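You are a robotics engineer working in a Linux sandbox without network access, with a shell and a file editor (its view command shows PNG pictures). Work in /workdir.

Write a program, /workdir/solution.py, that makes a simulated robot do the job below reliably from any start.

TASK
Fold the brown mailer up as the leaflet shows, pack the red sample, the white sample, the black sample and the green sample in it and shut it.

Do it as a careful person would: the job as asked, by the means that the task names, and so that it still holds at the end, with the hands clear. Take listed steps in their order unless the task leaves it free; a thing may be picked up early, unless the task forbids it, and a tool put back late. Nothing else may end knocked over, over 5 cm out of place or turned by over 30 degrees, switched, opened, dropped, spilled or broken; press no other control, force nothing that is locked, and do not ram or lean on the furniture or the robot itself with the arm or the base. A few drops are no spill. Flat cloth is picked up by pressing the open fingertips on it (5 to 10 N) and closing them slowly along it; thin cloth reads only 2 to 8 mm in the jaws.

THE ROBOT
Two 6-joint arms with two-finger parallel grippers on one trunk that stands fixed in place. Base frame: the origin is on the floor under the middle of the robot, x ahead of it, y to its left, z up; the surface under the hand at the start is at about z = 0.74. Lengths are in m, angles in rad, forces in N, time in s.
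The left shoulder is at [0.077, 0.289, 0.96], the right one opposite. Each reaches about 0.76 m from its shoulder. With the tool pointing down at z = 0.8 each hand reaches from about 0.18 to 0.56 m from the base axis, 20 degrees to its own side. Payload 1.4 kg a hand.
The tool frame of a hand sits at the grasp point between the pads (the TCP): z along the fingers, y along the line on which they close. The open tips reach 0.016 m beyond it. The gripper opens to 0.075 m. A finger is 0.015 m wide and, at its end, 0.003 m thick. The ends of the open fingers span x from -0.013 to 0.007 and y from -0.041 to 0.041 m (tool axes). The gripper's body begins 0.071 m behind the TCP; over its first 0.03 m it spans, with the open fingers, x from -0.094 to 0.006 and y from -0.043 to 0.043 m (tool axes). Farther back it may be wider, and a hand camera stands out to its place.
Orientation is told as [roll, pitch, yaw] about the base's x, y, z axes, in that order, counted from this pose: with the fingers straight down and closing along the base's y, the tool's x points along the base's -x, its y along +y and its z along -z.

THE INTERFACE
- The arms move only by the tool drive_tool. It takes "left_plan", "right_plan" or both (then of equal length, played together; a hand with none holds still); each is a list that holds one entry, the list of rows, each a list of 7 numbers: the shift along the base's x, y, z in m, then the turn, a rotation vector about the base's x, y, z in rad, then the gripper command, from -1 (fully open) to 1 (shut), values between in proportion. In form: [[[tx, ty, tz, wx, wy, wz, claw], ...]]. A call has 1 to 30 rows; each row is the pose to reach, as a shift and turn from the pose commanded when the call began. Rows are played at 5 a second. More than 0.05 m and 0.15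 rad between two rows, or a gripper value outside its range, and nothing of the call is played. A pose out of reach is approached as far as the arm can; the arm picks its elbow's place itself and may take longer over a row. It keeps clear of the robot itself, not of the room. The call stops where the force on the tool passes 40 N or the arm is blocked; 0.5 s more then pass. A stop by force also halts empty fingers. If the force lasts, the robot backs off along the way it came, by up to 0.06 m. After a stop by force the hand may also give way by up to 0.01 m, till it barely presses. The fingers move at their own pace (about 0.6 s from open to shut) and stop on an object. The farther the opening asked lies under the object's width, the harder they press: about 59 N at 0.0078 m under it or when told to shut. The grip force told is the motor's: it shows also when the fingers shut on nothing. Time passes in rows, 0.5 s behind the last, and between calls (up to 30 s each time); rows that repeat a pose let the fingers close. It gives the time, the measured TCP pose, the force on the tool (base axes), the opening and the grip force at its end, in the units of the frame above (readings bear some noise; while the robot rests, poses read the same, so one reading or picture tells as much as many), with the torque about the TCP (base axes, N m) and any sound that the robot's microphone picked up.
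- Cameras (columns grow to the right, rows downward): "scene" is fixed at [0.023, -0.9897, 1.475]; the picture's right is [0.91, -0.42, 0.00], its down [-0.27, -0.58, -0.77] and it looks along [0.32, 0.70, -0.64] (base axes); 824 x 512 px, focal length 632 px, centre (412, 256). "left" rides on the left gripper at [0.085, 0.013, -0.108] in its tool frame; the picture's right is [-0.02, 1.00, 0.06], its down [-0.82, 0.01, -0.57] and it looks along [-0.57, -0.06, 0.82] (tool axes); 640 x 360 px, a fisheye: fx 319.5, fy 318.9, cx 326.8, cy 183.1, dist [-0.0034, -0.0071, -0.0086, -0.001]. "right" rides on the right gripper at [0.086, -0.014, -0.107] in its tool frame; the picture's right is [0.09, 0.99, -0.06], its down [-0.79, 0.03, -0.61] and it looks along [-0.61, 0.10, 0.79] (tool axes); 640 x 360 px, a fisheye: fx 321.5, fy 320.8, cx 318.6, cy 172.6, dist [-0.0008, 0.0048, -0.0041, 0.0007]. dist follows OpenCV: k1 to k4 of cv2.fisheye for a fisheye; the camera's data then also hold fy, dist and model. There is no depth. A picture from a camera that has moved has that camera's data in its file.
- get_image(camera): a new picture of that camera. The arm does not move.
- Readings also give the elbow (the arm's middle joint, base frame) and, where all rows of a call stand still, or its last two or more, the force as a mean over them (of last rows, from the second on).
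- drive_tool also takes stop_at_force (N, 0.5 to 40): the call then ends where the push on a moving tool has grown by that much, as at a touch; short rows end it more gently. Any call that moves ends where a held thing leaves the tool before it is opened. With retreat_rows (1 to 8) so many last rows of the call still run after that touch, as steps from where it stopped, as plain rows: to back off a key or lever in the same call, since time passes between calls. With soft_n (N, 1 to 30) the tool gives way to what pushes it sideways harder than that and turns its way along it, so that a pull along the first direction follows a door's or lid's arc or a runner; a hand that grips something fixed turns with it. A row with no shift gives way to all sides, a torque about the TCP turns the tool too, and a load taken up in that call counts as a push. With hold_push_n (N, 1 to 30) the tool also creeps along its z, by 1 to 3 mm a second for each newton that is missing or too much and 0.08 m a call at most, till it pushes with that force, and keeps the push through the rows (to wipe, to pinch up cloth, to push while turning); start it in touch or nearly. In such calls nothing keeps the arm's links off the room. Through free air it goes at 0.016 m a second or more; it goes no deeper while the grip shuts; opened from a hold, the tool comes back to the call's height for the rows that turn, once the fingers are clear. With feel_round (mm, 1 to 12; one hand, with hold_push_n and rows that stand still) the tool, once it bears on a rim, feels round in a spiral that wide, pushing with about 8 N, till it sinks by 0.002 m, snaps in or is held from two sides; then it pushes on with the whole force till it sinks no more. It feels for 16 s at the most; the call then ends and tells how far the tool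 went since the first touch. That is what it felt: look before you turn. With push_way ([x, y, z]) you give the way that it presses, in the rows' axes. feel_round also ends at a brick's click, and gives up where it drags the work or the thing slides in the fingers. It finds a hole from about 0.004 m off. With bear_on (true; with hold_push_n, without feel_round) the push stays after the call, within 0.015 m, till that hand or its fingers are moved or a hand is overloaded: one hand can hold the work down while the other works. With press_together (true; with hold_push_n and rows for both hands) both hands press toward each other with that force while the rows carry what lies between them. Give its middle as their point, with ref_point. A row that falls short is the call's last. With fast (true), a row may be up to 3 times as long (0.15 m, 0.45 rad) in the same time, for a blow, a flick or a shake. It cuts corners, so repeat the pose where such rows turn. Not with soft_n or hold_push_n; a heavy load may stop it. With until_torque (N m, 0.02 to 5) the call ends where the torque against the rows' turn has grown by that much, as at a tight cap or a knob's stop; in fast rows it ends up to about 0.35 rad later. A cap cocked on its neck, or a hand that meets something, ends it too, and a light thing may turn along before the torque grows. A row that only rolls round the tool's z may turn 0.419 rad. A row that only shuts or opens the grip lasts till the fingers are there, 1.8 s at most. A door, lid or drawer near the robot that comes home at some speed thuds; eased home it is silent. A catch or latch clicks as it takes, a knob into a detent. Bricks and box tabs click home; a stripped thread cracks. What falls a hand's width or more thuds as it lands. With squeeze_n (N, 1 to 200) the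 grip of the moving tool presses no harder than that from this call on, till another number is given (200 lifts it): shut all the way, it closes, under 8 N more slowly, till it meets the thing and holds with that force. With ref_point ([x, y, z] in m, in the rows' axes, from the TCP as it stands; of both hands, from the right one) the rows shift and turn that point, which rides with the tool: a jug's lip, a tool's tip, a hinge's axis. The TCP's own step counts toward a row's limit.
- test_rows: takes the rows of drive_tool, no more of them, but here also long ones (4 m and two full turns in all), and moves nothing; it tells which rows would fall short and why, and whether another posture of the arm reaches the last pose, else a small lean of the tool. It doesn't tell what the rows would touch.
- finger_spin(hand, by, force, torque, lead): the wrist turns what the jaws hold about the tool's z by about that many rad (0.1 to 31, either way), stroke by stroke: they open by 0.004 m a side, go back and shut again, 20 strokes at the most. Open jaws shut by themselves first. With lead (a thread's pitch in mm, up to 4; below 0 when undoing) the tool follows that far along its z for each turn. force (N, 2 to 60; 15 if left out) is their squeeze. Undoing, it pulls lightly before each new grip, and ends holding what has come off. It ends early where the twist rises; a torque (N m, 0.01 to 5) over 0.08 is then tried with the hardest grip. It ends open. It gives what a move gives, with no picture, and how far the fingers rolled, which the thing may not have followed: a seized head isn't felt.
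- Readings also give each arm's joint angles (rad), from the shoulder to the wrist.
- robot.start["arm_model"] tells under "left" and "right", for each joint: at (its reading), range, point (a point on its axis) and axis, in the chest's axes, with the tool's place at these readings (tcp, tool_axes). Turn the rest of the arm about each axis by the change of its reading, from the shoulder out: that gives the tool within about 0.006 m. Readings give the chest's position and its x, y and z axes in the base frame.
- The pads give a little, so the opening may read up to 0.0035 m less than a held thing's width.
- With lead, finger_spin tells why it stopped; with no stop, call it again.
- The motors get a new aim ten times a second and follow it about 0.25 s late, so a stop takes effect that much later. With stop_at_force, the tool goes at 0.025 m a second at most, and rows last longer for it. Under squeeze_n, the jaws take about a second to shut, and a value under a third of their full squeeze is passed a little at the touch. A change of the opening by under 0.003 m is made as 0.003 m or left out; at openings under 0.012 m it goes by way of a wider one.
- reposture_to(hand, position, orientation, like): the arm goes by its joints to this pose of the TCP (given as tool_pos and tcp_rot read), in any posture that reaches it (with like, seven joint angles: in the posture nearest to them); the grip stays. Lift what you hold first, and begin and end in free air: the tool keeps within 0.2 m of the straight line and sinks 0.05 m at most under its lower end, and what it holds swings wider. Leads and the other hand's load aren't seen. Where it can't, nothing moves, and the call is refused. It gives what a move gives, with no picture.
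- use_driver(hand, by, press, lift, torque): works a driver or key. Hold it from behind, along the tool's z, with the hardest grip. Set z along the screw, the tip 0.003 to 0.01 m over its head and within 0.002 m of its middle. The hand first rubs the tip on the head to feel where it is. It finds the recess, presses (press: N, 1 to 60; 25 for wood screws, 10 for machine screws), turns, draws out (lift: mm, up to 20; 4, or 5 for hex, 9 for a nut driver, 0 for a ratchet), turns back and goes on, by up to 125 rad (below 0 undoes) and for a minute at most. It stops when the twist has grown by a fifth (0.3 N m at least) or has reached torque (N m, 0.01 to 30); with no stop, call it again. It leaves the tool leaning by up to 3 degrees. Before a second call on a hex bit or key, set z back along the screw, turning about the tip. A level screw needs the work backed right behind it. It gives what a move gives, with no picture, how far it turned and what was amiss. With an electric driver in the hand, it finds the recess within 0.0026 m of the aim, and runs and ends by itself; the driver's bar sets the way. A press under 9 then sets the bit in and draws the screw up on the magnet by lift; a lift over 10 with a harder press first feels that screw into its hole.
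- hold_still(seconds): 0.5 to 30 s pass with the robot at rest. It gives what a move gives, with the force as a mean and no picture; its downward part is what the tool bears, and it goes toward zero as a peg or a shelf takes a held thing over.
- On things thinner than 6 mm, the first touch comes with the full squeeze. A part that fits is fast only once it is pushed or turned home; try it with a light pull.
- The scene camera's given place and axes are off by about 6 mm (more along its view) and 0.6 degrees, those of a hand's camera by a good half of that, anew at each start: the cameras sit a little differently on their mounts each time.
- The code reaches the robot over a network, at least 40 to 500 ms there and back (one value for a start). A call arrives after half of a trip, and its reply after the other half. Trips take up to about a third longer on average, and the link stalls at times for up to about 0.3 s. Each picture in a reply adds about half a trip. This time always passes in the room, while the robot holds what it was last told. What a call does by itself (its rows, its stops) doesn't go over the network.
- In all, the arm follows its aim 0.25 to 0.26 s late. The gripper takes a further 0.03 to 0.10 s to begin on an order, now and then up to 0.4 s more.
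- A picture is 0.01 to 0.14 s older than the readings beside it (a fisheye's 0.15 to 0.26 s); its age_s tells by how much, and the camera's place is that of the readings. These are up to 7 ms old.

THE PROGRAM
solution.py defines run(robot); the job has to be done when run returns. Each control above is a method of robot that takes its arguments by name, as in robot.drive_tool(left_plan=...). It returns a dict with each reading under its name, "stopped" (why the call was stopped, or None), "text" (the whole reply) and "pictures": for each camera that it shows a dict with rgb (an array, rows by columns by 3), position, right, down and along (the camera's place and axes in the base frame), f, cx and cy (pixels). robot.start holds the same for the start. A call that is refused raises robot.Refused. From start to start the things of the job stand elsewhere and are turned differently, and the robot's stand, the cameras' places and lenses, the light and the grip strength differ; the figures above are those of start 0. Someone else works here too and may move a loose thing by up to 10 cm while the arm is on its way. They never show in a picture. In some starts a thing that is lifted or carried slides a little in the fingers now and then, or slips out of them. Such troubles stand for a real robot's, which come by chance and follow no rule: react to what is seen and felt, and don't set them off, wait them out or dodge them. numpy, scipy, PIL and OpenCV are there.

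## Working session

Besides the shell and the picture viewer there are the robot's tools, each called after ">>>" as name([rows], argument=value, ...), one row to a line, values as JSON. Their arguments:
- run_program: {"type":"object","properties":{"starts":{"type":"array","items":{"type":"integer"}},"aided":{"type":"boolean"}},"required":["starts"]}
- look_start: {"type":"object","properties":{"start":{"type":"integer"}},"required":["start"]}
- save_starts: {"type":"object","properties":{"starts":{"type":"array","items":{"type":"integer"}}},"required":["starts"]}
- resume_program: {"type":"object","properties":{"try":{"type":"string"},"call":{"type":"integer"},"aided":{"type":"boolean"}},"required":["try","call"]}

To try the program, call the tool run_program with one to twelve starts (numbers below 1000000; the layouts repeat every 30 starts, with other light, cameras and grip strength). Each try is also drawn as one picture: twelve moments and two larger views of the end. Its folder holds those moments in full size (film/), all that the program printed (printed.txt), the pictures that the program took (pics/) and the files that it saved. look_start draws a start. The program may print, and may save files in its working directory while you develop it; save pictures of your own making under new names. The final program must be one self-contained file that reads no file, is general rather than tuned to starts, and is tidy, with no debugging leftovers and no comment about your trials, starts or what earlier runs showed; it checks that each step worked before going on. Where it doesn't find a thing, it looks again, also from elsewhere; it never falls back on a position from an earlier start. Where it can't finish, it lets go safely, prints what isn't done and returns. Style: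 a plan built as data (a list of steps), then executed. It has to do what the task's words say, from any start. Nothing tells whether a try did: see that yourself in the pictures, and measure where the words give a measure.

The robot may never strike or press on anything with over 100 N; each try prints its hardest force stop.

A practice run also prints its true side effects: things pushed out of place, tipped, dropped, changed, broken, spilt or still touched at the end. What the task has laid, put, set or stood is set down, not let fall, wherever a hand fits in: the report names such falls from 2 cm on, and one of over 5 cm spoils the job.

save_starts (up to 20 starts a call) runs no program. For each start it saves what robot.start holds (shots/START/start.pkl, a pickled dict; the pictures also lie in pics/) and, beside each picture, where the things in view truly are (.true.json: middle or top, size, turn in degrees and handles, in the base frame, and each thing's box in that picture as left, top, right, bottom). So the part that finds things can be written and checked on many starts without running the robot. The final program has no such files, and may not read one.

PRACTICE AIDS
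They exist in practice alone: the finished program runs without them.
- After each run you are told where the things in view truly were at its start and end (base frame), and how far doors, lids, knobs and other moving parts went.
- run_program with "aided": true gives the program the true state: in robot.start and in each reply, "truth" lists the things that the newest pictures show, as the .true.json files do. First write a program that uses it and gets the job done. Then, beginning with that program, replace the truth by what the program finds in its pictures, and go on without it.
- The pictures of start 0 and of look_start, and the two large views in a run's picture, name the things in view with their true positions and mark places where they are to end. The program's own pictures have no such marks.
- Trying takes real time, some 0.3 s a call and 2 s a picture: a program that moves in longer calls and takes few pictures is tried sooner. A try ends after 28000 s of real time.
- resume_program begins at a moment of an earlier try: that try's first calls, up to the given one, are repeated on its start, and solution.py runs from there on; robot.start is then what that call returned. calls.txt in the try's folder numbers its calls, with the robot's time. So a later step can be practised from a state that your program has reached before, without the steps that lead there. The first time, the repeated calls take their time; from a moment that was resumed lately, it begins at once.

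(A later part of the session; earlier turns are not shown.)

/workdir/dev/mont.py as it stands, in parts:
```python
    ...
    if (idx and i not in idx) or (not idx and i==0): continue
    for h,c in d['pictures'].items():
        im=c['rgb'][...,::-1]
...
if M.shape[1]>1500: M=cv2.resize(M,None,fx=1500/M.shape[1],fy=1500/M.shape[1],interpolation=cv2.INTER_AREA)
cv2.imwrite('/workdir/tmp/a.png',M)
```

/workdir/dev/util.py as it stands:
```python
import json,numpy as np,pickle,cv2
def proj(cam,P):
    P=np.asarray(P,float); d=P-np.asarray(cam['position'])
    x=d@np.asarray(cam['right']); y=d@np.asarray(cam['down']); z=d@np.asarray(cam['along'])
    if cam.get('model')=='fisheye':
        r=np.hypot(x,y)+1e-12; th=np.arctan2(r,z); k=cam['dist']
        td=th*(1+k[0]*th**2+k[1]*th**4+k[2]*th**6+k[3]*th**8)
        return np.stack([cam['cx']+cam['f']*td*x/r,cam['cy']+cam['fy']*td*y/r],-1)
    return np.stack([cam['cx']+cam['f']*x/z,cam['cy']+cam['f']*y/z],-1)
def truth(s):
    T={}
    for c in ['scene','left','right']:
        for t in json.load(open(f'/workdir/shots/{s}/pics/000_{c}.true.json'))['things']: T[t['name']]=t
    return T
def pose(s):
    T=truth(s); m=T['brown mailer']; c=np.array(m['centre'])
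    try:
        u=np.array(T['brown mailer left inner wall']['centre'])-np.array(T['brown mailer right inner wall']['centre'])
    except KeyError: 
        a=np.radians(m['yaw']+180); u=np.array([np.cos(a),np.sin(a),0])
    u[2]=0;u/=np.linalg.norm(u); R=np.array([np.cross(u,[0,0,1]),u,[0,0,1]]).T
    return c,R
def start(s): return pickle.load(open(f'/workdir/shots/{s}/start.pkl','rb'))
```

```bash
cd /workdir && cat > tmp/top.py <<'EOF'
import sys; sys.path.insert(0,'dev')
from util import *; from flat import OUT
out=[]; k=250
for s in range(30):
    c,R=pose(s); cam=start(s)['pictures']['scene']
    X,Y=np.meshgrid(np.arange(1.0,0,-1/k),np.arange(.72,-.72,-1/k),indexing='ij')
    uv=proj(cam,np.stack([X,Y,0*X+c[2]],-1)).astype(np.float32); im=cv2.remap(cam['rgb'],uv[...,0],uv[...,1],cv2.INTER_AREA)
    px=lambda P:np.c_[(.72-P[:,1])*k,(1-P[:,0])*k].astype(np.int32)
    cv2.polylines(im,[px(OUT+[.39,0])],True,(0,255,255),1); cv2.putText(im,str(s),(5,20),0,.6,(255,255,0),2)
    for n,t in truth(s).items():
        if 'sample' in n: cv2.circle(im,tuple(px(np.array([t['centre']]))[0]),13,(255,0,255),1)
    out.append(im)
cv2.imwrite('tmp/a.png',np.vstack([np.hstack(out[i:i+5]) for i in range(0,30,5)])[...,::-1])
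EOF
python tmp/top.py
```

```text
(no output)
```

View /workdir/tmp/a.png

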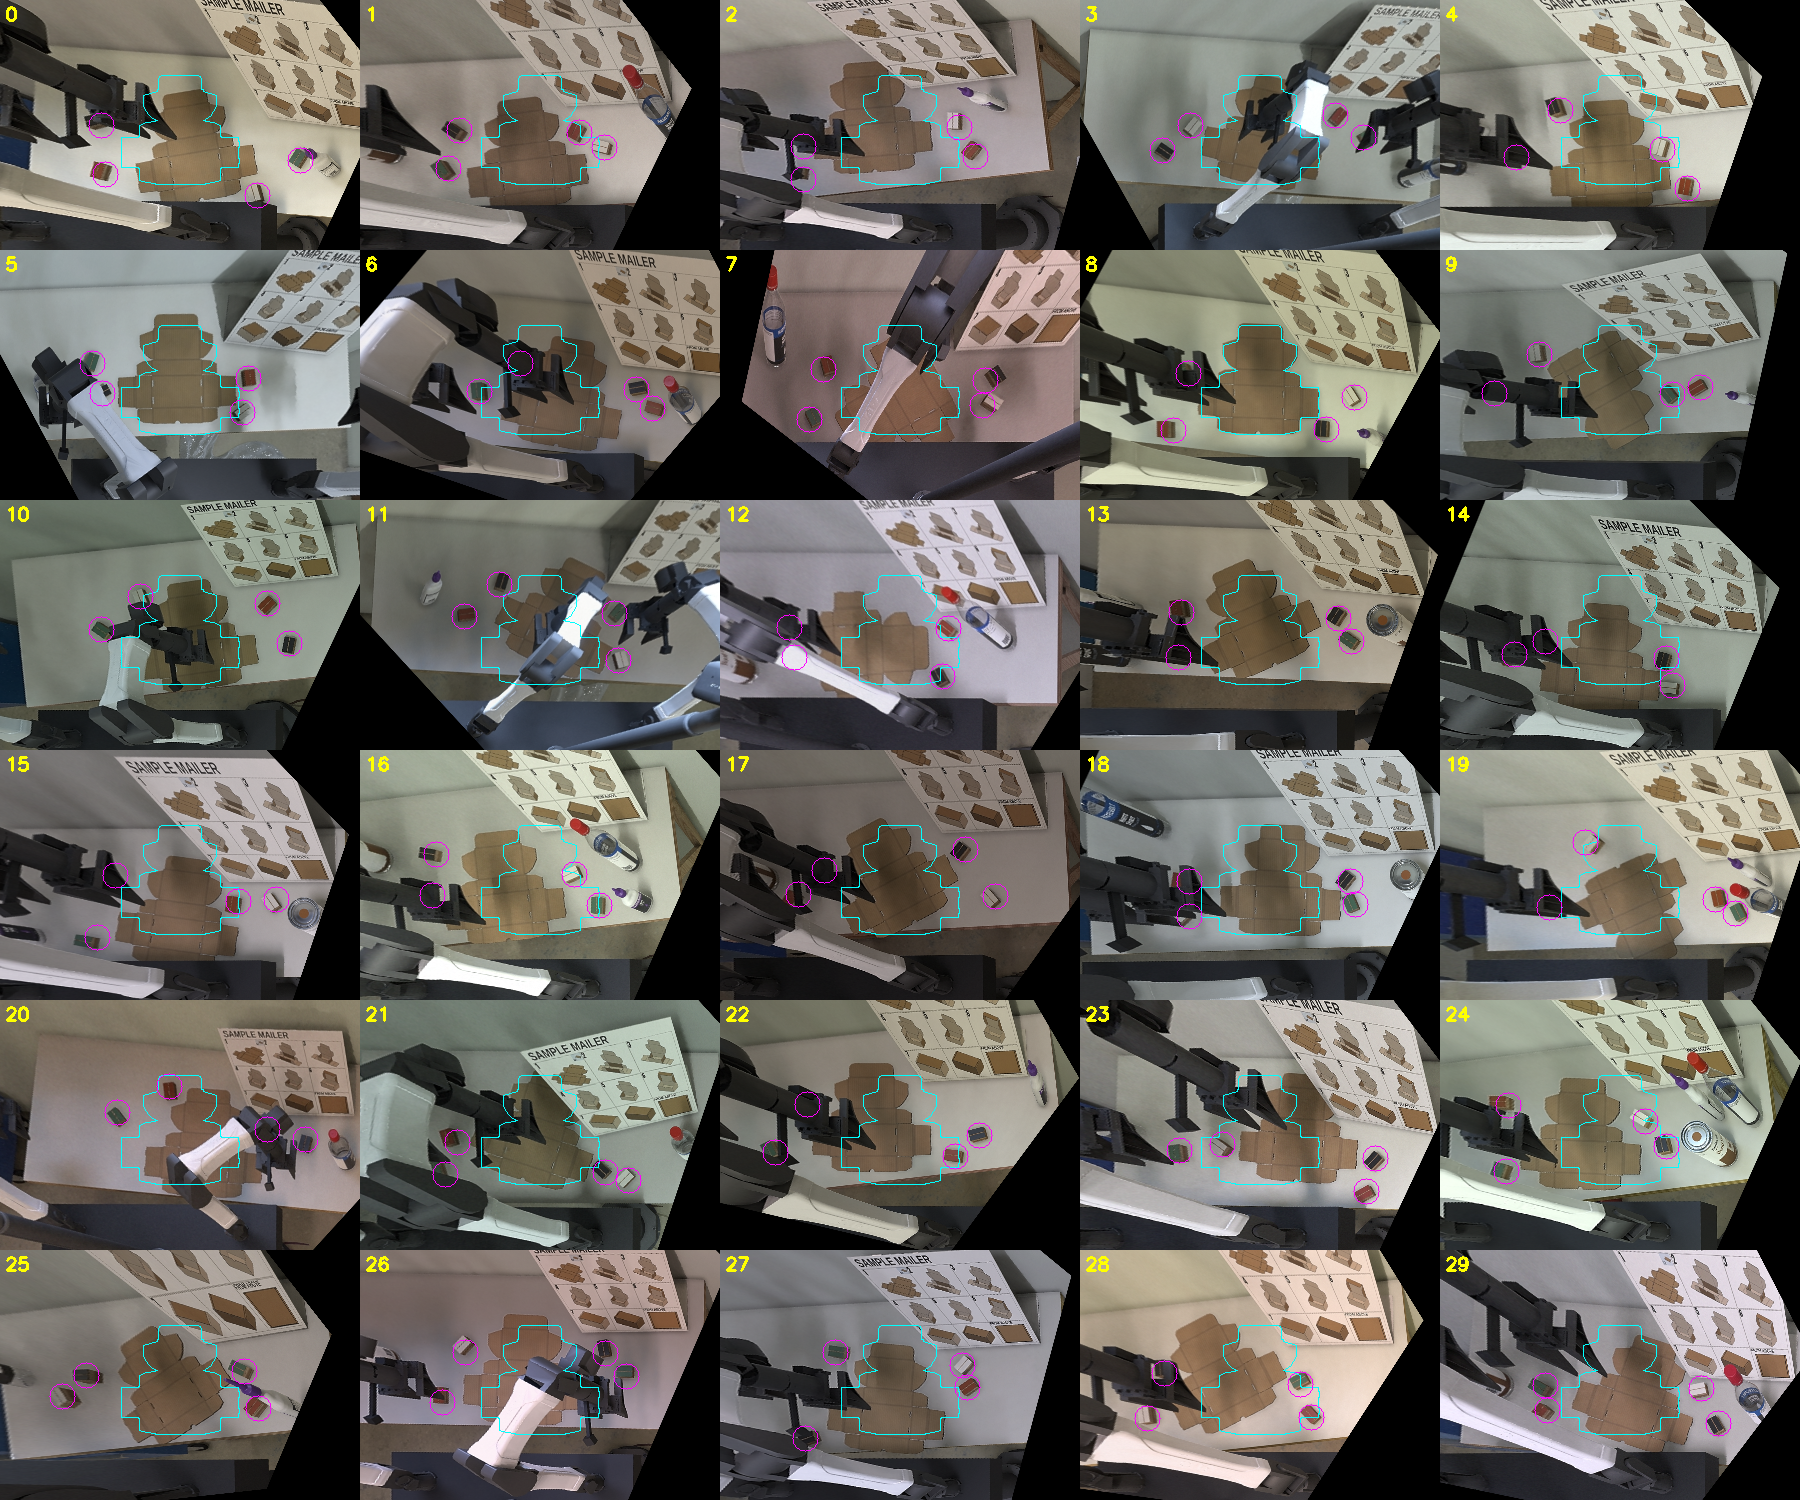

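```bash
cd /workdir && cat dev/kin.py dev/base2.py
```

```text
import numpy as np
from scipy.spatial.transform import Rotation as Rot
SIDE={'left':1,'right':-1}
L1,L2,A2,L3,L4,OFFX=0.264,0.2522,0.2402,0.074,0.1667,0.044
LIM=np.array([[-2.5,2.5],[-1.536,2.059],[0.035,3.054],[-1.536,1.536],[-1.536,1.536],[-2.059,2.059]])
def Rx(a): c,s=np.cos(a),np.sin(a); return np.array([[1,0,0],[0,c,-s],[0,s,c]])
def Ry(a): c,s=np.cos(a),np.sin(a); return np.array([[c,0,s],[0,1,0],[-s,0,c]])
def Rz(a): c,s=np.cos(a),np.sin(a); return np.array([[c,-s,0],[s,c,0],[0,0,1]])
def fk(h,q,full=False):
    b=np.array([0.06,0.3*SIDE[h],0.96]); A=Rz(q[0]); y=A[:,1]
    s=b+A[:,0]*0.02; e=s+A@Ry(q[1])[:,2]*L1; w=e+A@Ry(q[1]+q[2]-A2)[:,2]*L2
    B=A@Ry(q[1]+q[2]+q[3]); c=w+B[:,2]*L3; R=B@Rx(q[4])@Rz(q[5]); p=c+R@np.array([OFFX,0,L4])
    if full: return p,R,np.array([b,s,e,w,c,c]),np.array([[0,0,1.],y,y,y,B[:,0],R[:,2]])
    return p,R
def jac(h,q):
    p,R,P,Ax=fk(h,q,True); return np.vstack([np.cross(Ax,p-P).T,Ax.T])
def ik(h,p,R):
    c=np.asarray(p)-R@np.array([OFFX,0,L4])-np.array([0.06,0.3*SIDE[h],0.96])
    q0=np.arctan2(c[1],c[0]); M=Rz(-q0)@R; z=M[:,2]
    q4=-np.arcsin(np.clip(z[1],-1,1)); phi=np.arctan2(z[0],z[2])%(2*np.pi); q5=np.arctan2(M[1,0],M[1,1])
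    r=np.hypot(c[0],c[1])-0.02-L3*np.sin(phi); zz=c[2]-L3*np.cos(phi); d=np.hypot(r,zz)
    g=np.arccos(np.clip((d*d-L1*L1-L2*L2)/(2*L1*L2),-1,1))
    q1=np.arctan2(r,zz)-np.arctan2(L2*np.sin(g),L1+L2*np.cos(g))
    q=np.array([q0,q1,g+A2,phi-q1-g-A2,q4,q5])
    return q,min((q-LIM[:,0]).min(),(LIM[:,1]-q).min(),(L1+L2-d)*8)
import pickle, time, cv2
R0=np.diag([-1.,1.,-1.]); KP=np.array([80,80,80,10,10,10.]); LAG=np.radians([.27,.27,.27,.3,.25,.3])
np.set_printoptions(precision=1,suppress=True,linewidth=200)
def rv(v): return Rot.from_rotvec(np.asarray(v,float)).as_matrix()
def logR(R): return Rot.from_matrix(R).as_rotvec()
rad=np.radians
def cs(a): return np.cos(rad(a))
def sn(a): return np.sin(rad(a))
def claw(w): return float(np.clip(1-2*w/0.075,-1,1))
OUTF=open('out.txt','w')
def say(*a): print(*a,file=OUTF,flush=True)
QM=np.array([0,.7,1.5,.7,0,0])
CAL={'left':(rad([.17,.12,.37,-2.41,.59,1.16]),rad([-.15,.38,-.17,-.66,-.03,-.1]),np.array([-10.69,.13,-1.18])/1000,rv(rad([.21,-.64,0]))),
     'right':(rad([.2,.3,.19,.94,.57,-3.3]),rad([-.05,.27,-.1,-.4,-.34,-.18]),np.array([4.11,2.18,-3.21])/1000,rv(rad([-.05,-.75,0])))}
def tfk(h,q):
    dq,gn,t,B=CAL[h]; b0=np.array([.06,.3*SIDE[h],.96]); p,R=fk(h,q+dq+gn*(q-QM)); return b0+B@(p-b0)+t,B@R
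def tik(h,p,R):
    dq,gn,t,B=CAL[h]; b0=np.array([.06,.3*SIDE[h],.96]); q,m=ik(h,b0+B.T@(p-t-b0),B.T@R); return q-dq-gn*(q-QM),m
SHORT={'front wall':'F','back wall':'B','lid':'LID','tuck flap':'TK','left lid wing':'LW','right lid wing':'RW'}
for s_ in ('left','right'):
    for a_,b_ in (('front ear','FE'),('back ear','BE'),('outer wall','O'),('wall top','T'),('inner wall','I')): SHORT[s_+' '+a_]=s_[0].upper()+b_
def W(x,y,z,inward=0,fwd=0,spin=0,g=0,pt=(2,0,16),F=(0,0,0),R=None,at=None,T=(0,0,0)):
    "waypoint in the mailer frame, written for the left hand (mirrored for the right)"
    if R is None: R=Ry(-rad(fwd))@Rx(-rad(inward))@Rz(rad(spin))@R0
    return ((np.array([x,y,z])-R@pt)/1000,R,g/1000,np.r_[F,np.cross(R@(pt if at is None else at)/1000,F)+T])
class Bot:
    def __init__(s,robot):
        s.r=robot; s.last=robot.start; s.log=[]; s.cmd={}; s.want={}; s.play={}; s.seen={}
        for h in SIDE: s.sync(h)
        if RESUME:
            s.cmd,s.want=[{h:[np.array(x) for x in v] for h,v in D.items()} for D in RESUME]
            for w in s.want.values():
                if len(w[3])==3: w[3]=np.r_[w[3],np.cross(w[1][:,2]*.016,w[3])]
            if type(robot).__name__=='Fake':
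                s.cmd={h:[*s.tocmd(h,*w[:2],w[3]),w[2]] for h,w in s.want.items()}; robot.s=dict(s.cmd)
        s.rec('start',robot.start); s.c=np.array([.392,-.006,.748]); s.M=Rz(rad(-2)); s.frame()
    def sync(s,h):
        g=s.cmd[h][2] if h in s.cmd else s.last[h+'_opening']*(s.last[h+'_grip_force']<5)
        s.cmd[h]=[*s.read(h),g]; s.want[h]=[*s.true(h),g,np.zeros(6)]; s.play[h]=(ik(h,*s.read(h))[0],np.zeros(6))
    def frame(s):
        T={t['name']:t for t in s.log[-1].get('truth',[])}
        if 'brown mailer' in T and T['brown mailer']['size'][2]<.01:
            m=T['brown mailer']; s.c=np.array([*m['centre'][:2],s.c[2]]); s.M=Rz(np.radians(m['yaw']+90))
    def world(s,h,w):
        m=np.diag([1,SIDE[h],1.]); return [s.c+s.M@m@w[0],s.M@m@w[1]@m,w[2],np.r_[s.M@m@w[3][:3],SIDE[h]*s.M@m@w[3][3:]]]
    def read(s,h): return np.array(s.last[h+'_tool_pos']),Rot.from_euler('xyz',s.last[h+'_tcp_rot']).as_matrix()@R0
    def true(s,h): return tfk(h,ik(h,*s.read(h))[0])
    def tocmd(s,h,p,R,F):
        q,m=tik(h,p,R); q0,lead=s.play[h]; lead=np.clip(lead+(q-q0)/rad(.5),-1,1); s.play[h]=(q,lead)
        p2,R2=fk(h,q+lead*LAG+jac(h,q).T@F/KP); m2=ik(h,p2,R2)[1]
        if min(m,m2)<0 and getattr(s,'lim',0)!=len(s.log): s.lim=len(s.log); say('LIMIT',h,p*1000,np.degrees(q),'%.2f %.2f'%(m,m2))
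        p2,R2=fk(h,np.clip(q+lead*LAG+jac(h,q).T@F/KP,*LIM.T))
        return p2,R2
    def rec(s,tag,o):
        d=dict(o); d['tag']=tag; d['cmd']={h:[np.copy(x) for x in v] for h,v in s.cmd.items()}; d['want']=dict(s.want); d['wall']=time.time(); s.log.append(d)
    def snap(s,show=0,**A):
        if type(s.r).__name__=='Fake': s.r.snap(s,A,show)
    def save(s): pickle.dump(s.log,open('log.pkl','wb'))
    def pic(s,*cams):
        for cam in cams:
            o=s.r.get_image(camera=cam); d=dict(s.last); d.update(o); s.rec('pic',d)
        say(len(s.log)-1,'pic',cams,s.ang())
    def go(s,left=None,right=None,v=0.15,w=0.65,hold=0,tag='',raw=False,**kw):
        P={h:[y if raw else s.world(h,y) for y in (x if isinstance(x,list) else [x])] for h,x in (('left',left),('right',right)) if x is not None}
        n=max(len(x) for x in P.values()); cur={h:s.want[h] for h in P}; rows={h:[] for h in P}
        for i in range(n):
            nxt={h:P[h][min(i,len(P[h])-1)] for h in P}
            m=max(1,*[int(np.ceil(max(np.linalg.norm(nxt[h][3]-cur[h][3])/6,abs(nxt[h][2]-cur[h][2])/.025,np.linalg.norm(nxt[h][0]-cur[h][0])/(v/5),np.linalg.norm(logR(nxt[h][1]@cur[h][1].T))/(w/5))-1e-6)) for h in P])
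            for h in P:
                a,b=cur[h],nxt[h]; d=logR(b[1]@a[1].T)
                rows[h]+=[[a[0]+(b[0]-a[0])*k/m,rv(d*k/m)@a[1],a[2]+(b[2]-a[2])*k/m,a[3]+(b[3]-a[3])*k/m] for k in range(1,m+1)]
            cur=nxt
        for h in P: rows[h]+=[rows[h][-1]]*hold
        C={h:[[*s.tocmd(h,p,R,F),g] for p,R,g,F in rows[h]] for h in P}; D={h:[] for h in P}
        for i in range(len(rows[h])):
            A={h:C[h][i-1] if i else s.cmd[h] for h in P}
            m=max(int(max(np.linalg.norm(C[h][i][0]-A[h][0])/.049,np.linalg.norm(logR(C[h][i][1]@A[h][1].T))/.148))+1 for h in P)
            for h in P: a,b=A[h],C[h][i]; D[h]+=[[a[0]+(b[0]-a[0])*k/m,rv(logR(b[1]@a[1].T)*k/m)@a[1],b[2]] for k in range(1,m+1)]
        for h in P: s.want[h]=rows[h][-1]
        for i in range(0,len(D[h]),30):
            plans={h+'_plan':[[[*map(float,p-s.cmd[h][0]),*map(float,logR(R@s.cmd[h][1].T)),claw(g)] for p,R,g in D[h][i:i+30]]] for h in P}
            o=s.r.drive_tool(**plans,**kw); s.last=o
            for h in P: s.cmd[h]=D[h][i:i+30][-1]
            s.rec('go '+tag,o)
            notes=[l for l in o['text'].split('\n') if l and not l.startswith(('left_','right_','chest','time','stops so')) and 'joints allow' not in l]
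            if notes: say('   NOTE',notes)
            if 'left the tool' in o['text']:
                for k in SIDE: s.cmd[k]=[*s.read(k),s.cmd[k][2]]
                keep=dict(s.want)
                for k in SIDE: s.want[k]=[*s.true(k),s.cmd[k][2],np.zeros(6)]
                return s.go(**{k:tuple(keep[k]) for k in SIDE},raw=True,tag=tag,v=v)
            if o['stopped'] or 'out of reach' in o['text']:
                say('   STOPPED',tag)
                say(s.ang()); raise SystemError
        if tag: say(len(s.log)-1,'t%.0f'%o['time_s'],tag,*[s.show(h) for h in P],s.ang())
        return o
    def ang(s):
        T={t['name']:t for t in s.log[-1].get('truth',[])}; m=T.get('brown mailer',{})
        A={SHORT[k[13:]]:round(t['now'],getattr(s,'nd',None)) for k,t in sorted(T.items()) if 'now' in t and k[13:] in SHORT}
        if m: A['@']='%s %s %s'%(m.get('centre'),m.get('yaw'),m.get('tilt'))
        out=' '.join('%s%s'%kv for kv in A.items() if s.seen.get(kv[0],0)!=kv[1]); s.seen.update(A); return out
    def show(s,h):
        pt,Rt=s.true(h); w=s.want[h]; e=s.M.T@(pt+Rt[:,2]*.016-w[0]-w[1][:,2]*.016)*1000*[1,SIDE[h],1]
        return '%s(%.0f %.0f %.0f|%.0f)'%(h[0],*e,s.last[h+'_opening']*1000)
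def run(robot):
    b=Bot(robot)
    try: main(b)
    except SystemError: b.pic('scene')
    finally: b.save()
```

```bash
cd /workdir && cat dev/prim.py dev/e8.py dev/lid.py dev/e9.py dev/e10.py
```

```text
OTHER={'left':'right','right':'left'}
def arc(x,y0,z0,a,r,t=0,F=0,Fz=0,dz=0,pt=(2,-3,16),**k):
    return W(x,y0+r*cs(a),z0+r*sn(a)+dz,t,fwd=12*(x>50),pt=pt,F=(0,-F*cs(a),Fz-F*sn(a)),**k)
def pin(b,h,x=0,y=30,t=25):
    b.go(**{h:[W(x,y,80,t),W(x,y,8,t),W(x,y,2,t),W(x,y,2,t,F=(0,0,-24))]},tag='pin')
def unpin(x=0,y=30,t=25): return [W(x,y,2,t),W(x,y,80,t)]
def pry(b,h,x,y0,r,top=50,F=6,g=0,rise=0):
    A=lambda *a,**k: arc(x,y0,-1.5,*a,**k)
    b.go(**{h:[A(0,r+7,5,dz=30),A(0,r+7,5,dz=6),A(0,r+6,5,Fz=-2),A(0,r+6,5,Fz=-2),A(0,r,5,F,-2.5),A(0,r,5,F,-2.5),A(0,r,5,F,-1),A(2,r,5,F)]+[A(a,r,5-.5*a,F,dz=rise*min(1,a/30)) for a in np.linspace(7,top,5)]
       +[A(top,r+12,5-.5*top,dz=rise),A(top/2,r+16,20,g=g),A(8,r+14,45,g=g,pt=(2,g/2+3,16))]},tag='pry')
def ear(b,h,x):
    pry(b,h,x,100,60)
    A=lambda a,r=44,**k: arc(x,100,0,a,r,np.interp(a,[30,110],[45,0]),**k)
    b.go(**{h:[A(3,66),A(3,50),A(15,47)]+[A(a) for a in (35,60,85,110,135,158,174)]+[A(174,Fz=-6)]*3+[A(a) for a in (160,135,110)]+[W(x,100,46,fwd=12*(x>50)),W(x,168,45,fwd=12*(x>50))]},tag='ear')
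def chain(a,d,r,x=0,t=None,lean=25,**k):
    y=103.2+63*cs(a)+6.9*cs((a+d)/2)+r*cs(d); z=63*sn(a)+6.9*sn((a+d)/2)+r*sn(d)
    return W(x,y,z,R=Rx(-rad(90-d if t is None else t))@Ry(-rad(lean))@R0,**k)
def curl(b,h,x=-15):
    pry(b,h,x,168,66,68,g=24,rise=9); lo=dict(g=24,pt=(2,12,16))
    b.go(**{h:[W(x,240,1,48,**lo),W(x,226,1,48,**lo),chain(0,15,50,x,48,5,**lo),chain(0,40,48,x,lean=15,**lo),chain(0,40,36,x,**lo),chain(0,40,36,x,g=0)]},hold=3,tag='grip')
    b.go(**{h:[chain(0,d,36,x) for d in (55,70,85,100,115,130,140)]},hold=15,tag='curl'); b.snap(0,RT=72,RI=73,RFE=88,RBE=88,LFE=88,LBE=88); b.pic('scene')
    b.go(**{h:[chain(a,d,36,x) for a,d in ((0,130),(0,115),(20,110),(40,110),(60,112),(80,118),(100,125))]},hold=5,tag='raise'); b.snap(0,RO=100,RT=12,RI=13)
    b.go(**{h:[chain(75,122,36,x),chain(50,122,36,x),chain(50,122,36,x,g=30)]},hold=2,tag='open')
    b.go(**{h:[chain(50,122,80,x,g=30)]},tag='off')
def pry2(b,h,x=-30,y0=168,r=66,top=56):
    A=lambda *a,**k: arc(x,y0,-1.5,*a,pt=(2,37.5,16),g=75,**k); F=6; t0=3; k=.6
    B=lambda a:A(a,r,t0-k*a,F,dz=8*min(1,a/30))
    b.go(**{h:[A(0,r+7,t0,dz=80),A(0,r+7,t0,dz=6),A(0,r+6,t0,Fz=-2),A(0,r+6,t0,Fz=-2),A(0,r,t0,F,-2.5),A(0,r,t0,F,-2.5),A(0,r,t0,F,-1),A(2,r,t0,F)]+[B(a) for a in np.linspace(7,top,5)]+[A(top,r+14,t0-k*top,dz=8),A(40,r+30,0,dz=40)]},tag='pry2')
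def rail(a,lift=0,Fx=0,Fz=0,l=30,g=58,share=0):
    "slanted edge of the front finger on the front ear, wall at angle a"
    hh=58.2+lift; u=hh*cs(a)-l*sn(a); z=hh*sn(a)+l*cs(a); R=Rx(-rad(42))@Rz(rad(90))@R0; y=g/2+4
    return W(-64-u,100,z,R=R,g=g,pt=(-16,y,-3.3),at=(-16,y*(1-2*share),-3.3),F=(Fx,0,Fz))
def handle(side,a,off,g=0,up=0,Fz=0,e=88,T=0):
    "grip on an ear: wall at a, tool leaning off+side*a, ear at e"
    hh,l=(42,39) if side>0 else (28,42)
    Q=Ry(-rad(side*a))@Rx(rad(e-90)); p=np.array([64*side,100,0])+Q@[hh*side,0,l]
    return W(*p,R=Q@Ry(-rad(off))@R0,g=g,pt=(0,0,4+up),F=(0,0,Fz),T=(0,-side*T,0))
def stroke(b,h,side,a0,l0,a1,rest,hold=10):
    off=l0-side*a0; H=lambda a,*x,**k: handle(side,a,off,*x,**k); K='FB'[side>0]; E=h[0].upper()+K+'E'; e=76 if side>0 else 72
    b.go(**{h:[handle(side,a0,off+7*(side>0),30,45),H(a0,30),H(a0),H(a0),H(a0)]}); b.snap(0,**{K:a0,E:88})
    b.go(**{h:[H(a0+(a1-a0)*u,e=88+(e-88)*min(1,1.5*u),T=.22,Fz=-3) for u in np.linspace(.1,1,5)]},hold=hold,tag='up'); b.snap(0,**{K:a1,E:e})
    if rest: b.go(**{h:[H((a1+rest)/2,e=82),H(rest),H(rest,30),H(rest,30),handle(side,rest,off+3,30,30)]},tag='rel'); b.snap(0,**{K:rest,E:88})
    return H
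def push(y,z,t,lean,g=0,x=-8,F=(0,0,0)): return W(x,y,z,R=Rx(-rad(t))@Ry(-rad(lean))@R0,g=g,pt=(2,-g/2-2,15),F=F)
def roll(b,h):
    P=[push(255,60,45,10)]+[push(250,z,45,10) for z in (15,9,5,2.5,1)]+[push(236,1,45,10),push(222,1,45,10)]
    P+=[push(103+r*cs(a)+2*sn(a),r*sn(a)-2*cs(a),t,lean,g) for a,r,t,lean,g in ((10,108,45,10,0),(25,100,45,15,0),(45,98,40,25,0),(65,98,25,27,20),(80,102,15,27,45),(92,106,8,27,70))]
    D=lambda d,r,g,f=2: push(98+r*cs(d)+2*sn(d),65+r*sn(d)-2*cs(d),0,27,g,F=(0,-f*sn(d),f*cs(d)))
    b.go(**{h:P+[D(115,42,75),D(140,42,75),D(160,42,75),D(180,44,72)]},tag='180')
    G=lambda g,z,y=99.7,Fz=0: W(-8,y,z,0,27,g=g,F=(0,0,Fz))
    b.go(**{h:[D(200,46,65),D(220,48,52),D(235,52,42,0),G(36,12,88,-3),G(34,8,90,-3)]},hold=2,tag='deep')
    b.go(**{h:[G(0,9)]},hold=5,tag='pinch')
    b.go(**{h:[G(0,9)]*4+[G(0,9,Fz=-18),G(0,4,Fz=-25)]},hold=4,tag='seat',squeeze_n=10)
    b.go(**{h:[G(0,4,Fz=-2),G(30,4,97),G(30,4,97),G(30,85,97),top(25),top(5),top(0),top(0,-24)]},hold=4,tag='24',squeeze_n=200)
def top(up,Fz=0): return W(-10,98,66+up,38,spin=90,g=58,pt=(-16,0,-3.3),F=(0,0,Fz))
def main(b):
    for h in ('left','right'):
        b.go(**{h:W(-90,168,90),OTHER[h]:W(0,90,110,10)})
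        pin(b,OTHER[h]); ear(b,h,-90); ear(b,h,82); pry2(b,h)
        b.go(**{OTHER[h]:unpin(),h:W(0,200,110)})
    P=lambda z,F=0:W(-12,8,z,22,24,F=(0,0,F))
    b.go(left=[P(80),P(8),P(2),P(2,-15)],right=W(-90,120,110,g=30),tag='pin')
    stroke(b,'right',-1,0,10,40,18); stroke(b,'right',-1,18,20,68,35); stroke(b,'right',-1,35,25,89,51,40)
    stroke(b,'right',1,0,4,52,21); stroke(b,'right',1,21,3,74,33); H=stroke(b,'right',1,33,3,87,0,0)
    b.go(right=H(87,e=76,T=.22,Fz=-12),tag='press')
    b.go(left=[P(2),P(100),W(-40,100,120,30,spin=45,g=58),rail(65,28),rail(48,8)],tag='over')
    b.go(left=[rail(48),rail(50,0,2,-5),rail(60,0,1.5,-8),rail(75,0,1,-8),rail(88,0,0,-8),rail(90,0,0,-18,share=.5)],tag='both')
    b.go(right=[H(87,e=80),H(87,e=95),H(87,e=92),H(87,30,e=92),H(87,30,e=92),H(87,30,50,e=92),W(-8,200,100,20,30)],tag='free')
    roll(b,'right')
    b.go(left=[rail(90,0),rail(90,30),W(-20,200,120,30,10,45)],tag='L off')
    roll(b,'left')
    b.go(left=[top(0),top(40)],right=[top(0),top(40)],tag='off'); b.pic('scene','left','right')
def LW(n,y,u,t,g,a=0,front=0,F=(0,0,0),fwd=0,T=(0,0,0)):
    "pose in the lid's frame: n in front of it, u along it; lid at a"
    Q=Ry(-rad(a)); p=np.array([64,0,63.2])+Q@[-n,y,u]
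    return W(*p,R=Q@Ry(-rad(fwd))@Rx(-rad(t))@Rz(rad(90))@R0,g=g,pt=(2,front*(g/2+1.5),15),F=F,T=T)
def hold(g=0,Fz=0,y=72,T=0,a=0): return LW(0,y,55,65,g,a,F=(0,0,Fz),T=(0,T,0))
def wing(w,r,o,g,f=0): return LW(r*sn(w)-o*cs(w),92+r*cs(w)+o*sn(w),68,65,g,0,1,(-f*cs(w),-f*sn(w),0))
def flap(w,r,o,g,f=0): return LW(r*sn(w)-o*cs(w),50,124.3+r*cs(w)+o*sn(w),28,g,0,1,(-f*cs(w),0,-f*sn(w)))
def flapgrip(w,g=0,e=28,y=52,T=0,a=0): return LW(e*sn(w),y,124.3+e*cs(w),55,g,a,fwd=w,T=(0,-T,0))
def close(P,f): return [P(70,44,3,70,f),P(90,44,3,60,f),P(105,42,3,50,f),P(120,42,3,40,f/2),P(135,42,3,33),P(150,40,3,23)]
def leave(P): return [P(150,40,3,26),P(120,42,3,46),P(95,42,3,60),P(60,60,3,75)]
def dowing(b,h):
    b.go(**{h:[wing(0,85,18,75),wing(0,44,18,75)]}); b.go(**{h:[wing(0,44,3,75),wing(10,44,3,75,2.5),wing(30,44,3,75,2.5),wing(50,44,3,75,2.5)]},tag='50',v=.06)
    b.go(**{h:close(wing,3)},tag='150',v=.06); b.go(**{h:wing(180,35,1.5,0)},hold=3,tag="pinch")
def rim(up,Fz=0,out=0): return W(-28,101+out,64.5+up,55,spin=90,g=50,pt=(-2,0,16),F=(0,0,Fz))
def fork(a,u,g,lean,n=-2,f=2.2,y=0):
    Q=Ry(-rad(a)); p=np.array([64,0,63.2])+Q@[-n,y,u]
    return W(*p,R=Ry(-rad(lean))@Rx(-rad(26))@Rz(rad(-90))@R0,g=g,pt=(2,g/2+.5,15.5),F=Q@[-f,0,0])
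def tuck(a,w,g,lean,o=2,r=36,MT=0,ML=0):
    "front fingertip on the flap"
    Q=Ry(-rad(a)); Z=Ry(-rad(a+w)); p=np.array([64,0,63.2])+Q@[0,0,124.3]+Z@[o,0,r]
    fn=MT*1000/r; ft=(ML*1000-fn*(r+124.3*cs(w)))/(124.3*sn(w))
    return W(*p,R=Ry(-rad(lean))@Rx(-rad(26))@Rz(rad(-90))@R0,g=g,pt=(4,-g/2-1,16),F=Z@[-fn,0,ft])
def main(b):
    b.snap(0,F=90,B=90,LID=0,**{s+k:90 for s in 'LR' for k in ('FE','BE','O','T','I')})
    b.go(left=[LW(0,190,100,58,60),hold(60,y=160),hold(60)],right=[LW(0,200,110,58,75),wing(0,95,18,75)],hold=1)
    b.go(left=[hold(0)],hold=3); b.go(left=hold(0,-6),tag='hold')
    dowing(b,'right')
    b.go(right=leave(wing)+[LW(10,170,120,60,60),flapgrip(0,60,35,130),flapgrip(0,60),flapgrip(0,60),flapgrip(0)],hold=3,tag='grip')
    b.go(left=hold(0,-6,T=.2),right=[flapgrip(w,T=.2) for w in (15,35,55,75,84)],hold=15,tag='turn')
    b.go(left=hold(0,-6),right=[flapgrip(65,T=.1),flapgrip(44)],tag='back')
    w=flapgrip(44); w[3][:]=LW(0,52,124,55,0,fwd=44,F=(0,0,-6))[3]
    b.go(right=w,left=[hold(),hold(40),hold(40),hold(40,y=170)],tag='swap')
    dowing(b,'left')
    b.go(left=leave(wing)+[rim(25,0,40),rim(8),rim(3),rim(0),rim(0,-20)],tag='rim')
    b.go(right=[flapgrip(44),flapgrip(44,50),flapgrip(44,50),flapgrip(44,50,40,130),W(20,150,260,20,15,20,g=60),tuck(0,44,60,8,o=25)],tag='rel'); b.snap(0,TK=44,LW=94,RW=94)
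    b.go(right=[tuck(0,44,60,0),tuck(4,70,60,0,MT=.1,ML=.08),tuck(8,95,56,0,MT=.18,ML=.13),tuck(14,106,46,0,MT=.2,ML=.17)],tag='14',v=.05,squeeze_n=10); b.pic('left')
    b.go(right=[tuck(25,110,40,0,MT=.1,ML=.18),tuck(35,112,38,0,ML=.2)],tag='35',v=.05); b.pic('left')
    b.go(right=[tuck(46,112,38,11,ML=.2),tuck(58,112,38,23,ML=.2)],tag='58',v=.05); b.pic('left')
    b.go(right=[tuck(70,112,38,34,ML=.22)],tag='70',v=.05); b.pic('left')
    b.go(right=[fork(74,88,50,24),fork(82,88,52,8)],tag='82',v=.05)
    b.go(right=[fork(90,88,52,0),fork(90,88,52,0,f=10)],left=[rim(0),rim(20,0,30)],hold=40,tag='90',v=.05); b.pic('left')
    b.go(right=[fork(90,88,52,0,f=0),fork(90,88,52,0,-80,0)],hold=3,tag='off'); b.pic('left')
def main(b):
    b.c=np.array([.391,-.013,.748]); b.snap(0,F=90,B=90,LID=0,TK=44,LW=93,RW=90,**{s+k:90 for s in 'LR' for k in ('FE','BE','O','T','I')})
    b.go(left=[rim(-55,0,25),rim(25,0,25),rim(8),rim(3),rim(0),rim(0,-20)],tag='rim')
    T=lambda a,w,lean,**k: tuck(a,w,68,lean,r=35,**k); MT=.2
    b.go(right=[T(0,44,8,o=12),T(0,44,8),T(3,70,8,MT=.1,ML=.06),T(6,95,6,MT=.18,ML=.1),T(10,110,4,MT=MT,ML=.12)],tag='10',v=.05,squeeze_n=10)
    b.go(right=[T(22,110,2,MT=MT,ML=.17),T(34,110,2,MT=MT,ML=.19)],tag='34',v=.05); b.pic('left')
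    b.go(right=[T(46,110,8,MT=MT,ML=.2),T(58,110,18,MT=MT*.9,ML=.2)],tag='58',v=.05); b.pic('left')
    b.go(right=[T(70,110,28,MT=MT*.9,ML=.22)],tag='70',v=.05); b.pic('left')
    b.go(right=[T(73,106,14,MT=MT*.5,ML=.3)],tag='73',v=.05)
    b.go(right=[fork(78,56,75,4,f=4),fork(84,58,75,-2,f=5)],tag='84',v=.05); b.pic('left')
    b.go(right=[fork(90,58,75,-4,f=6),fork(90,58,75,-4,f=14)],left=[rim(0),rim(20,0,30)],hold=40,tag='90',v=.05); b.pic('left')
    b.go(right=[fork(90,58,75,-4,f=0),fork(90,58,75,0,-80,0)],hold=3,tag='off'); b.pic('left')
```

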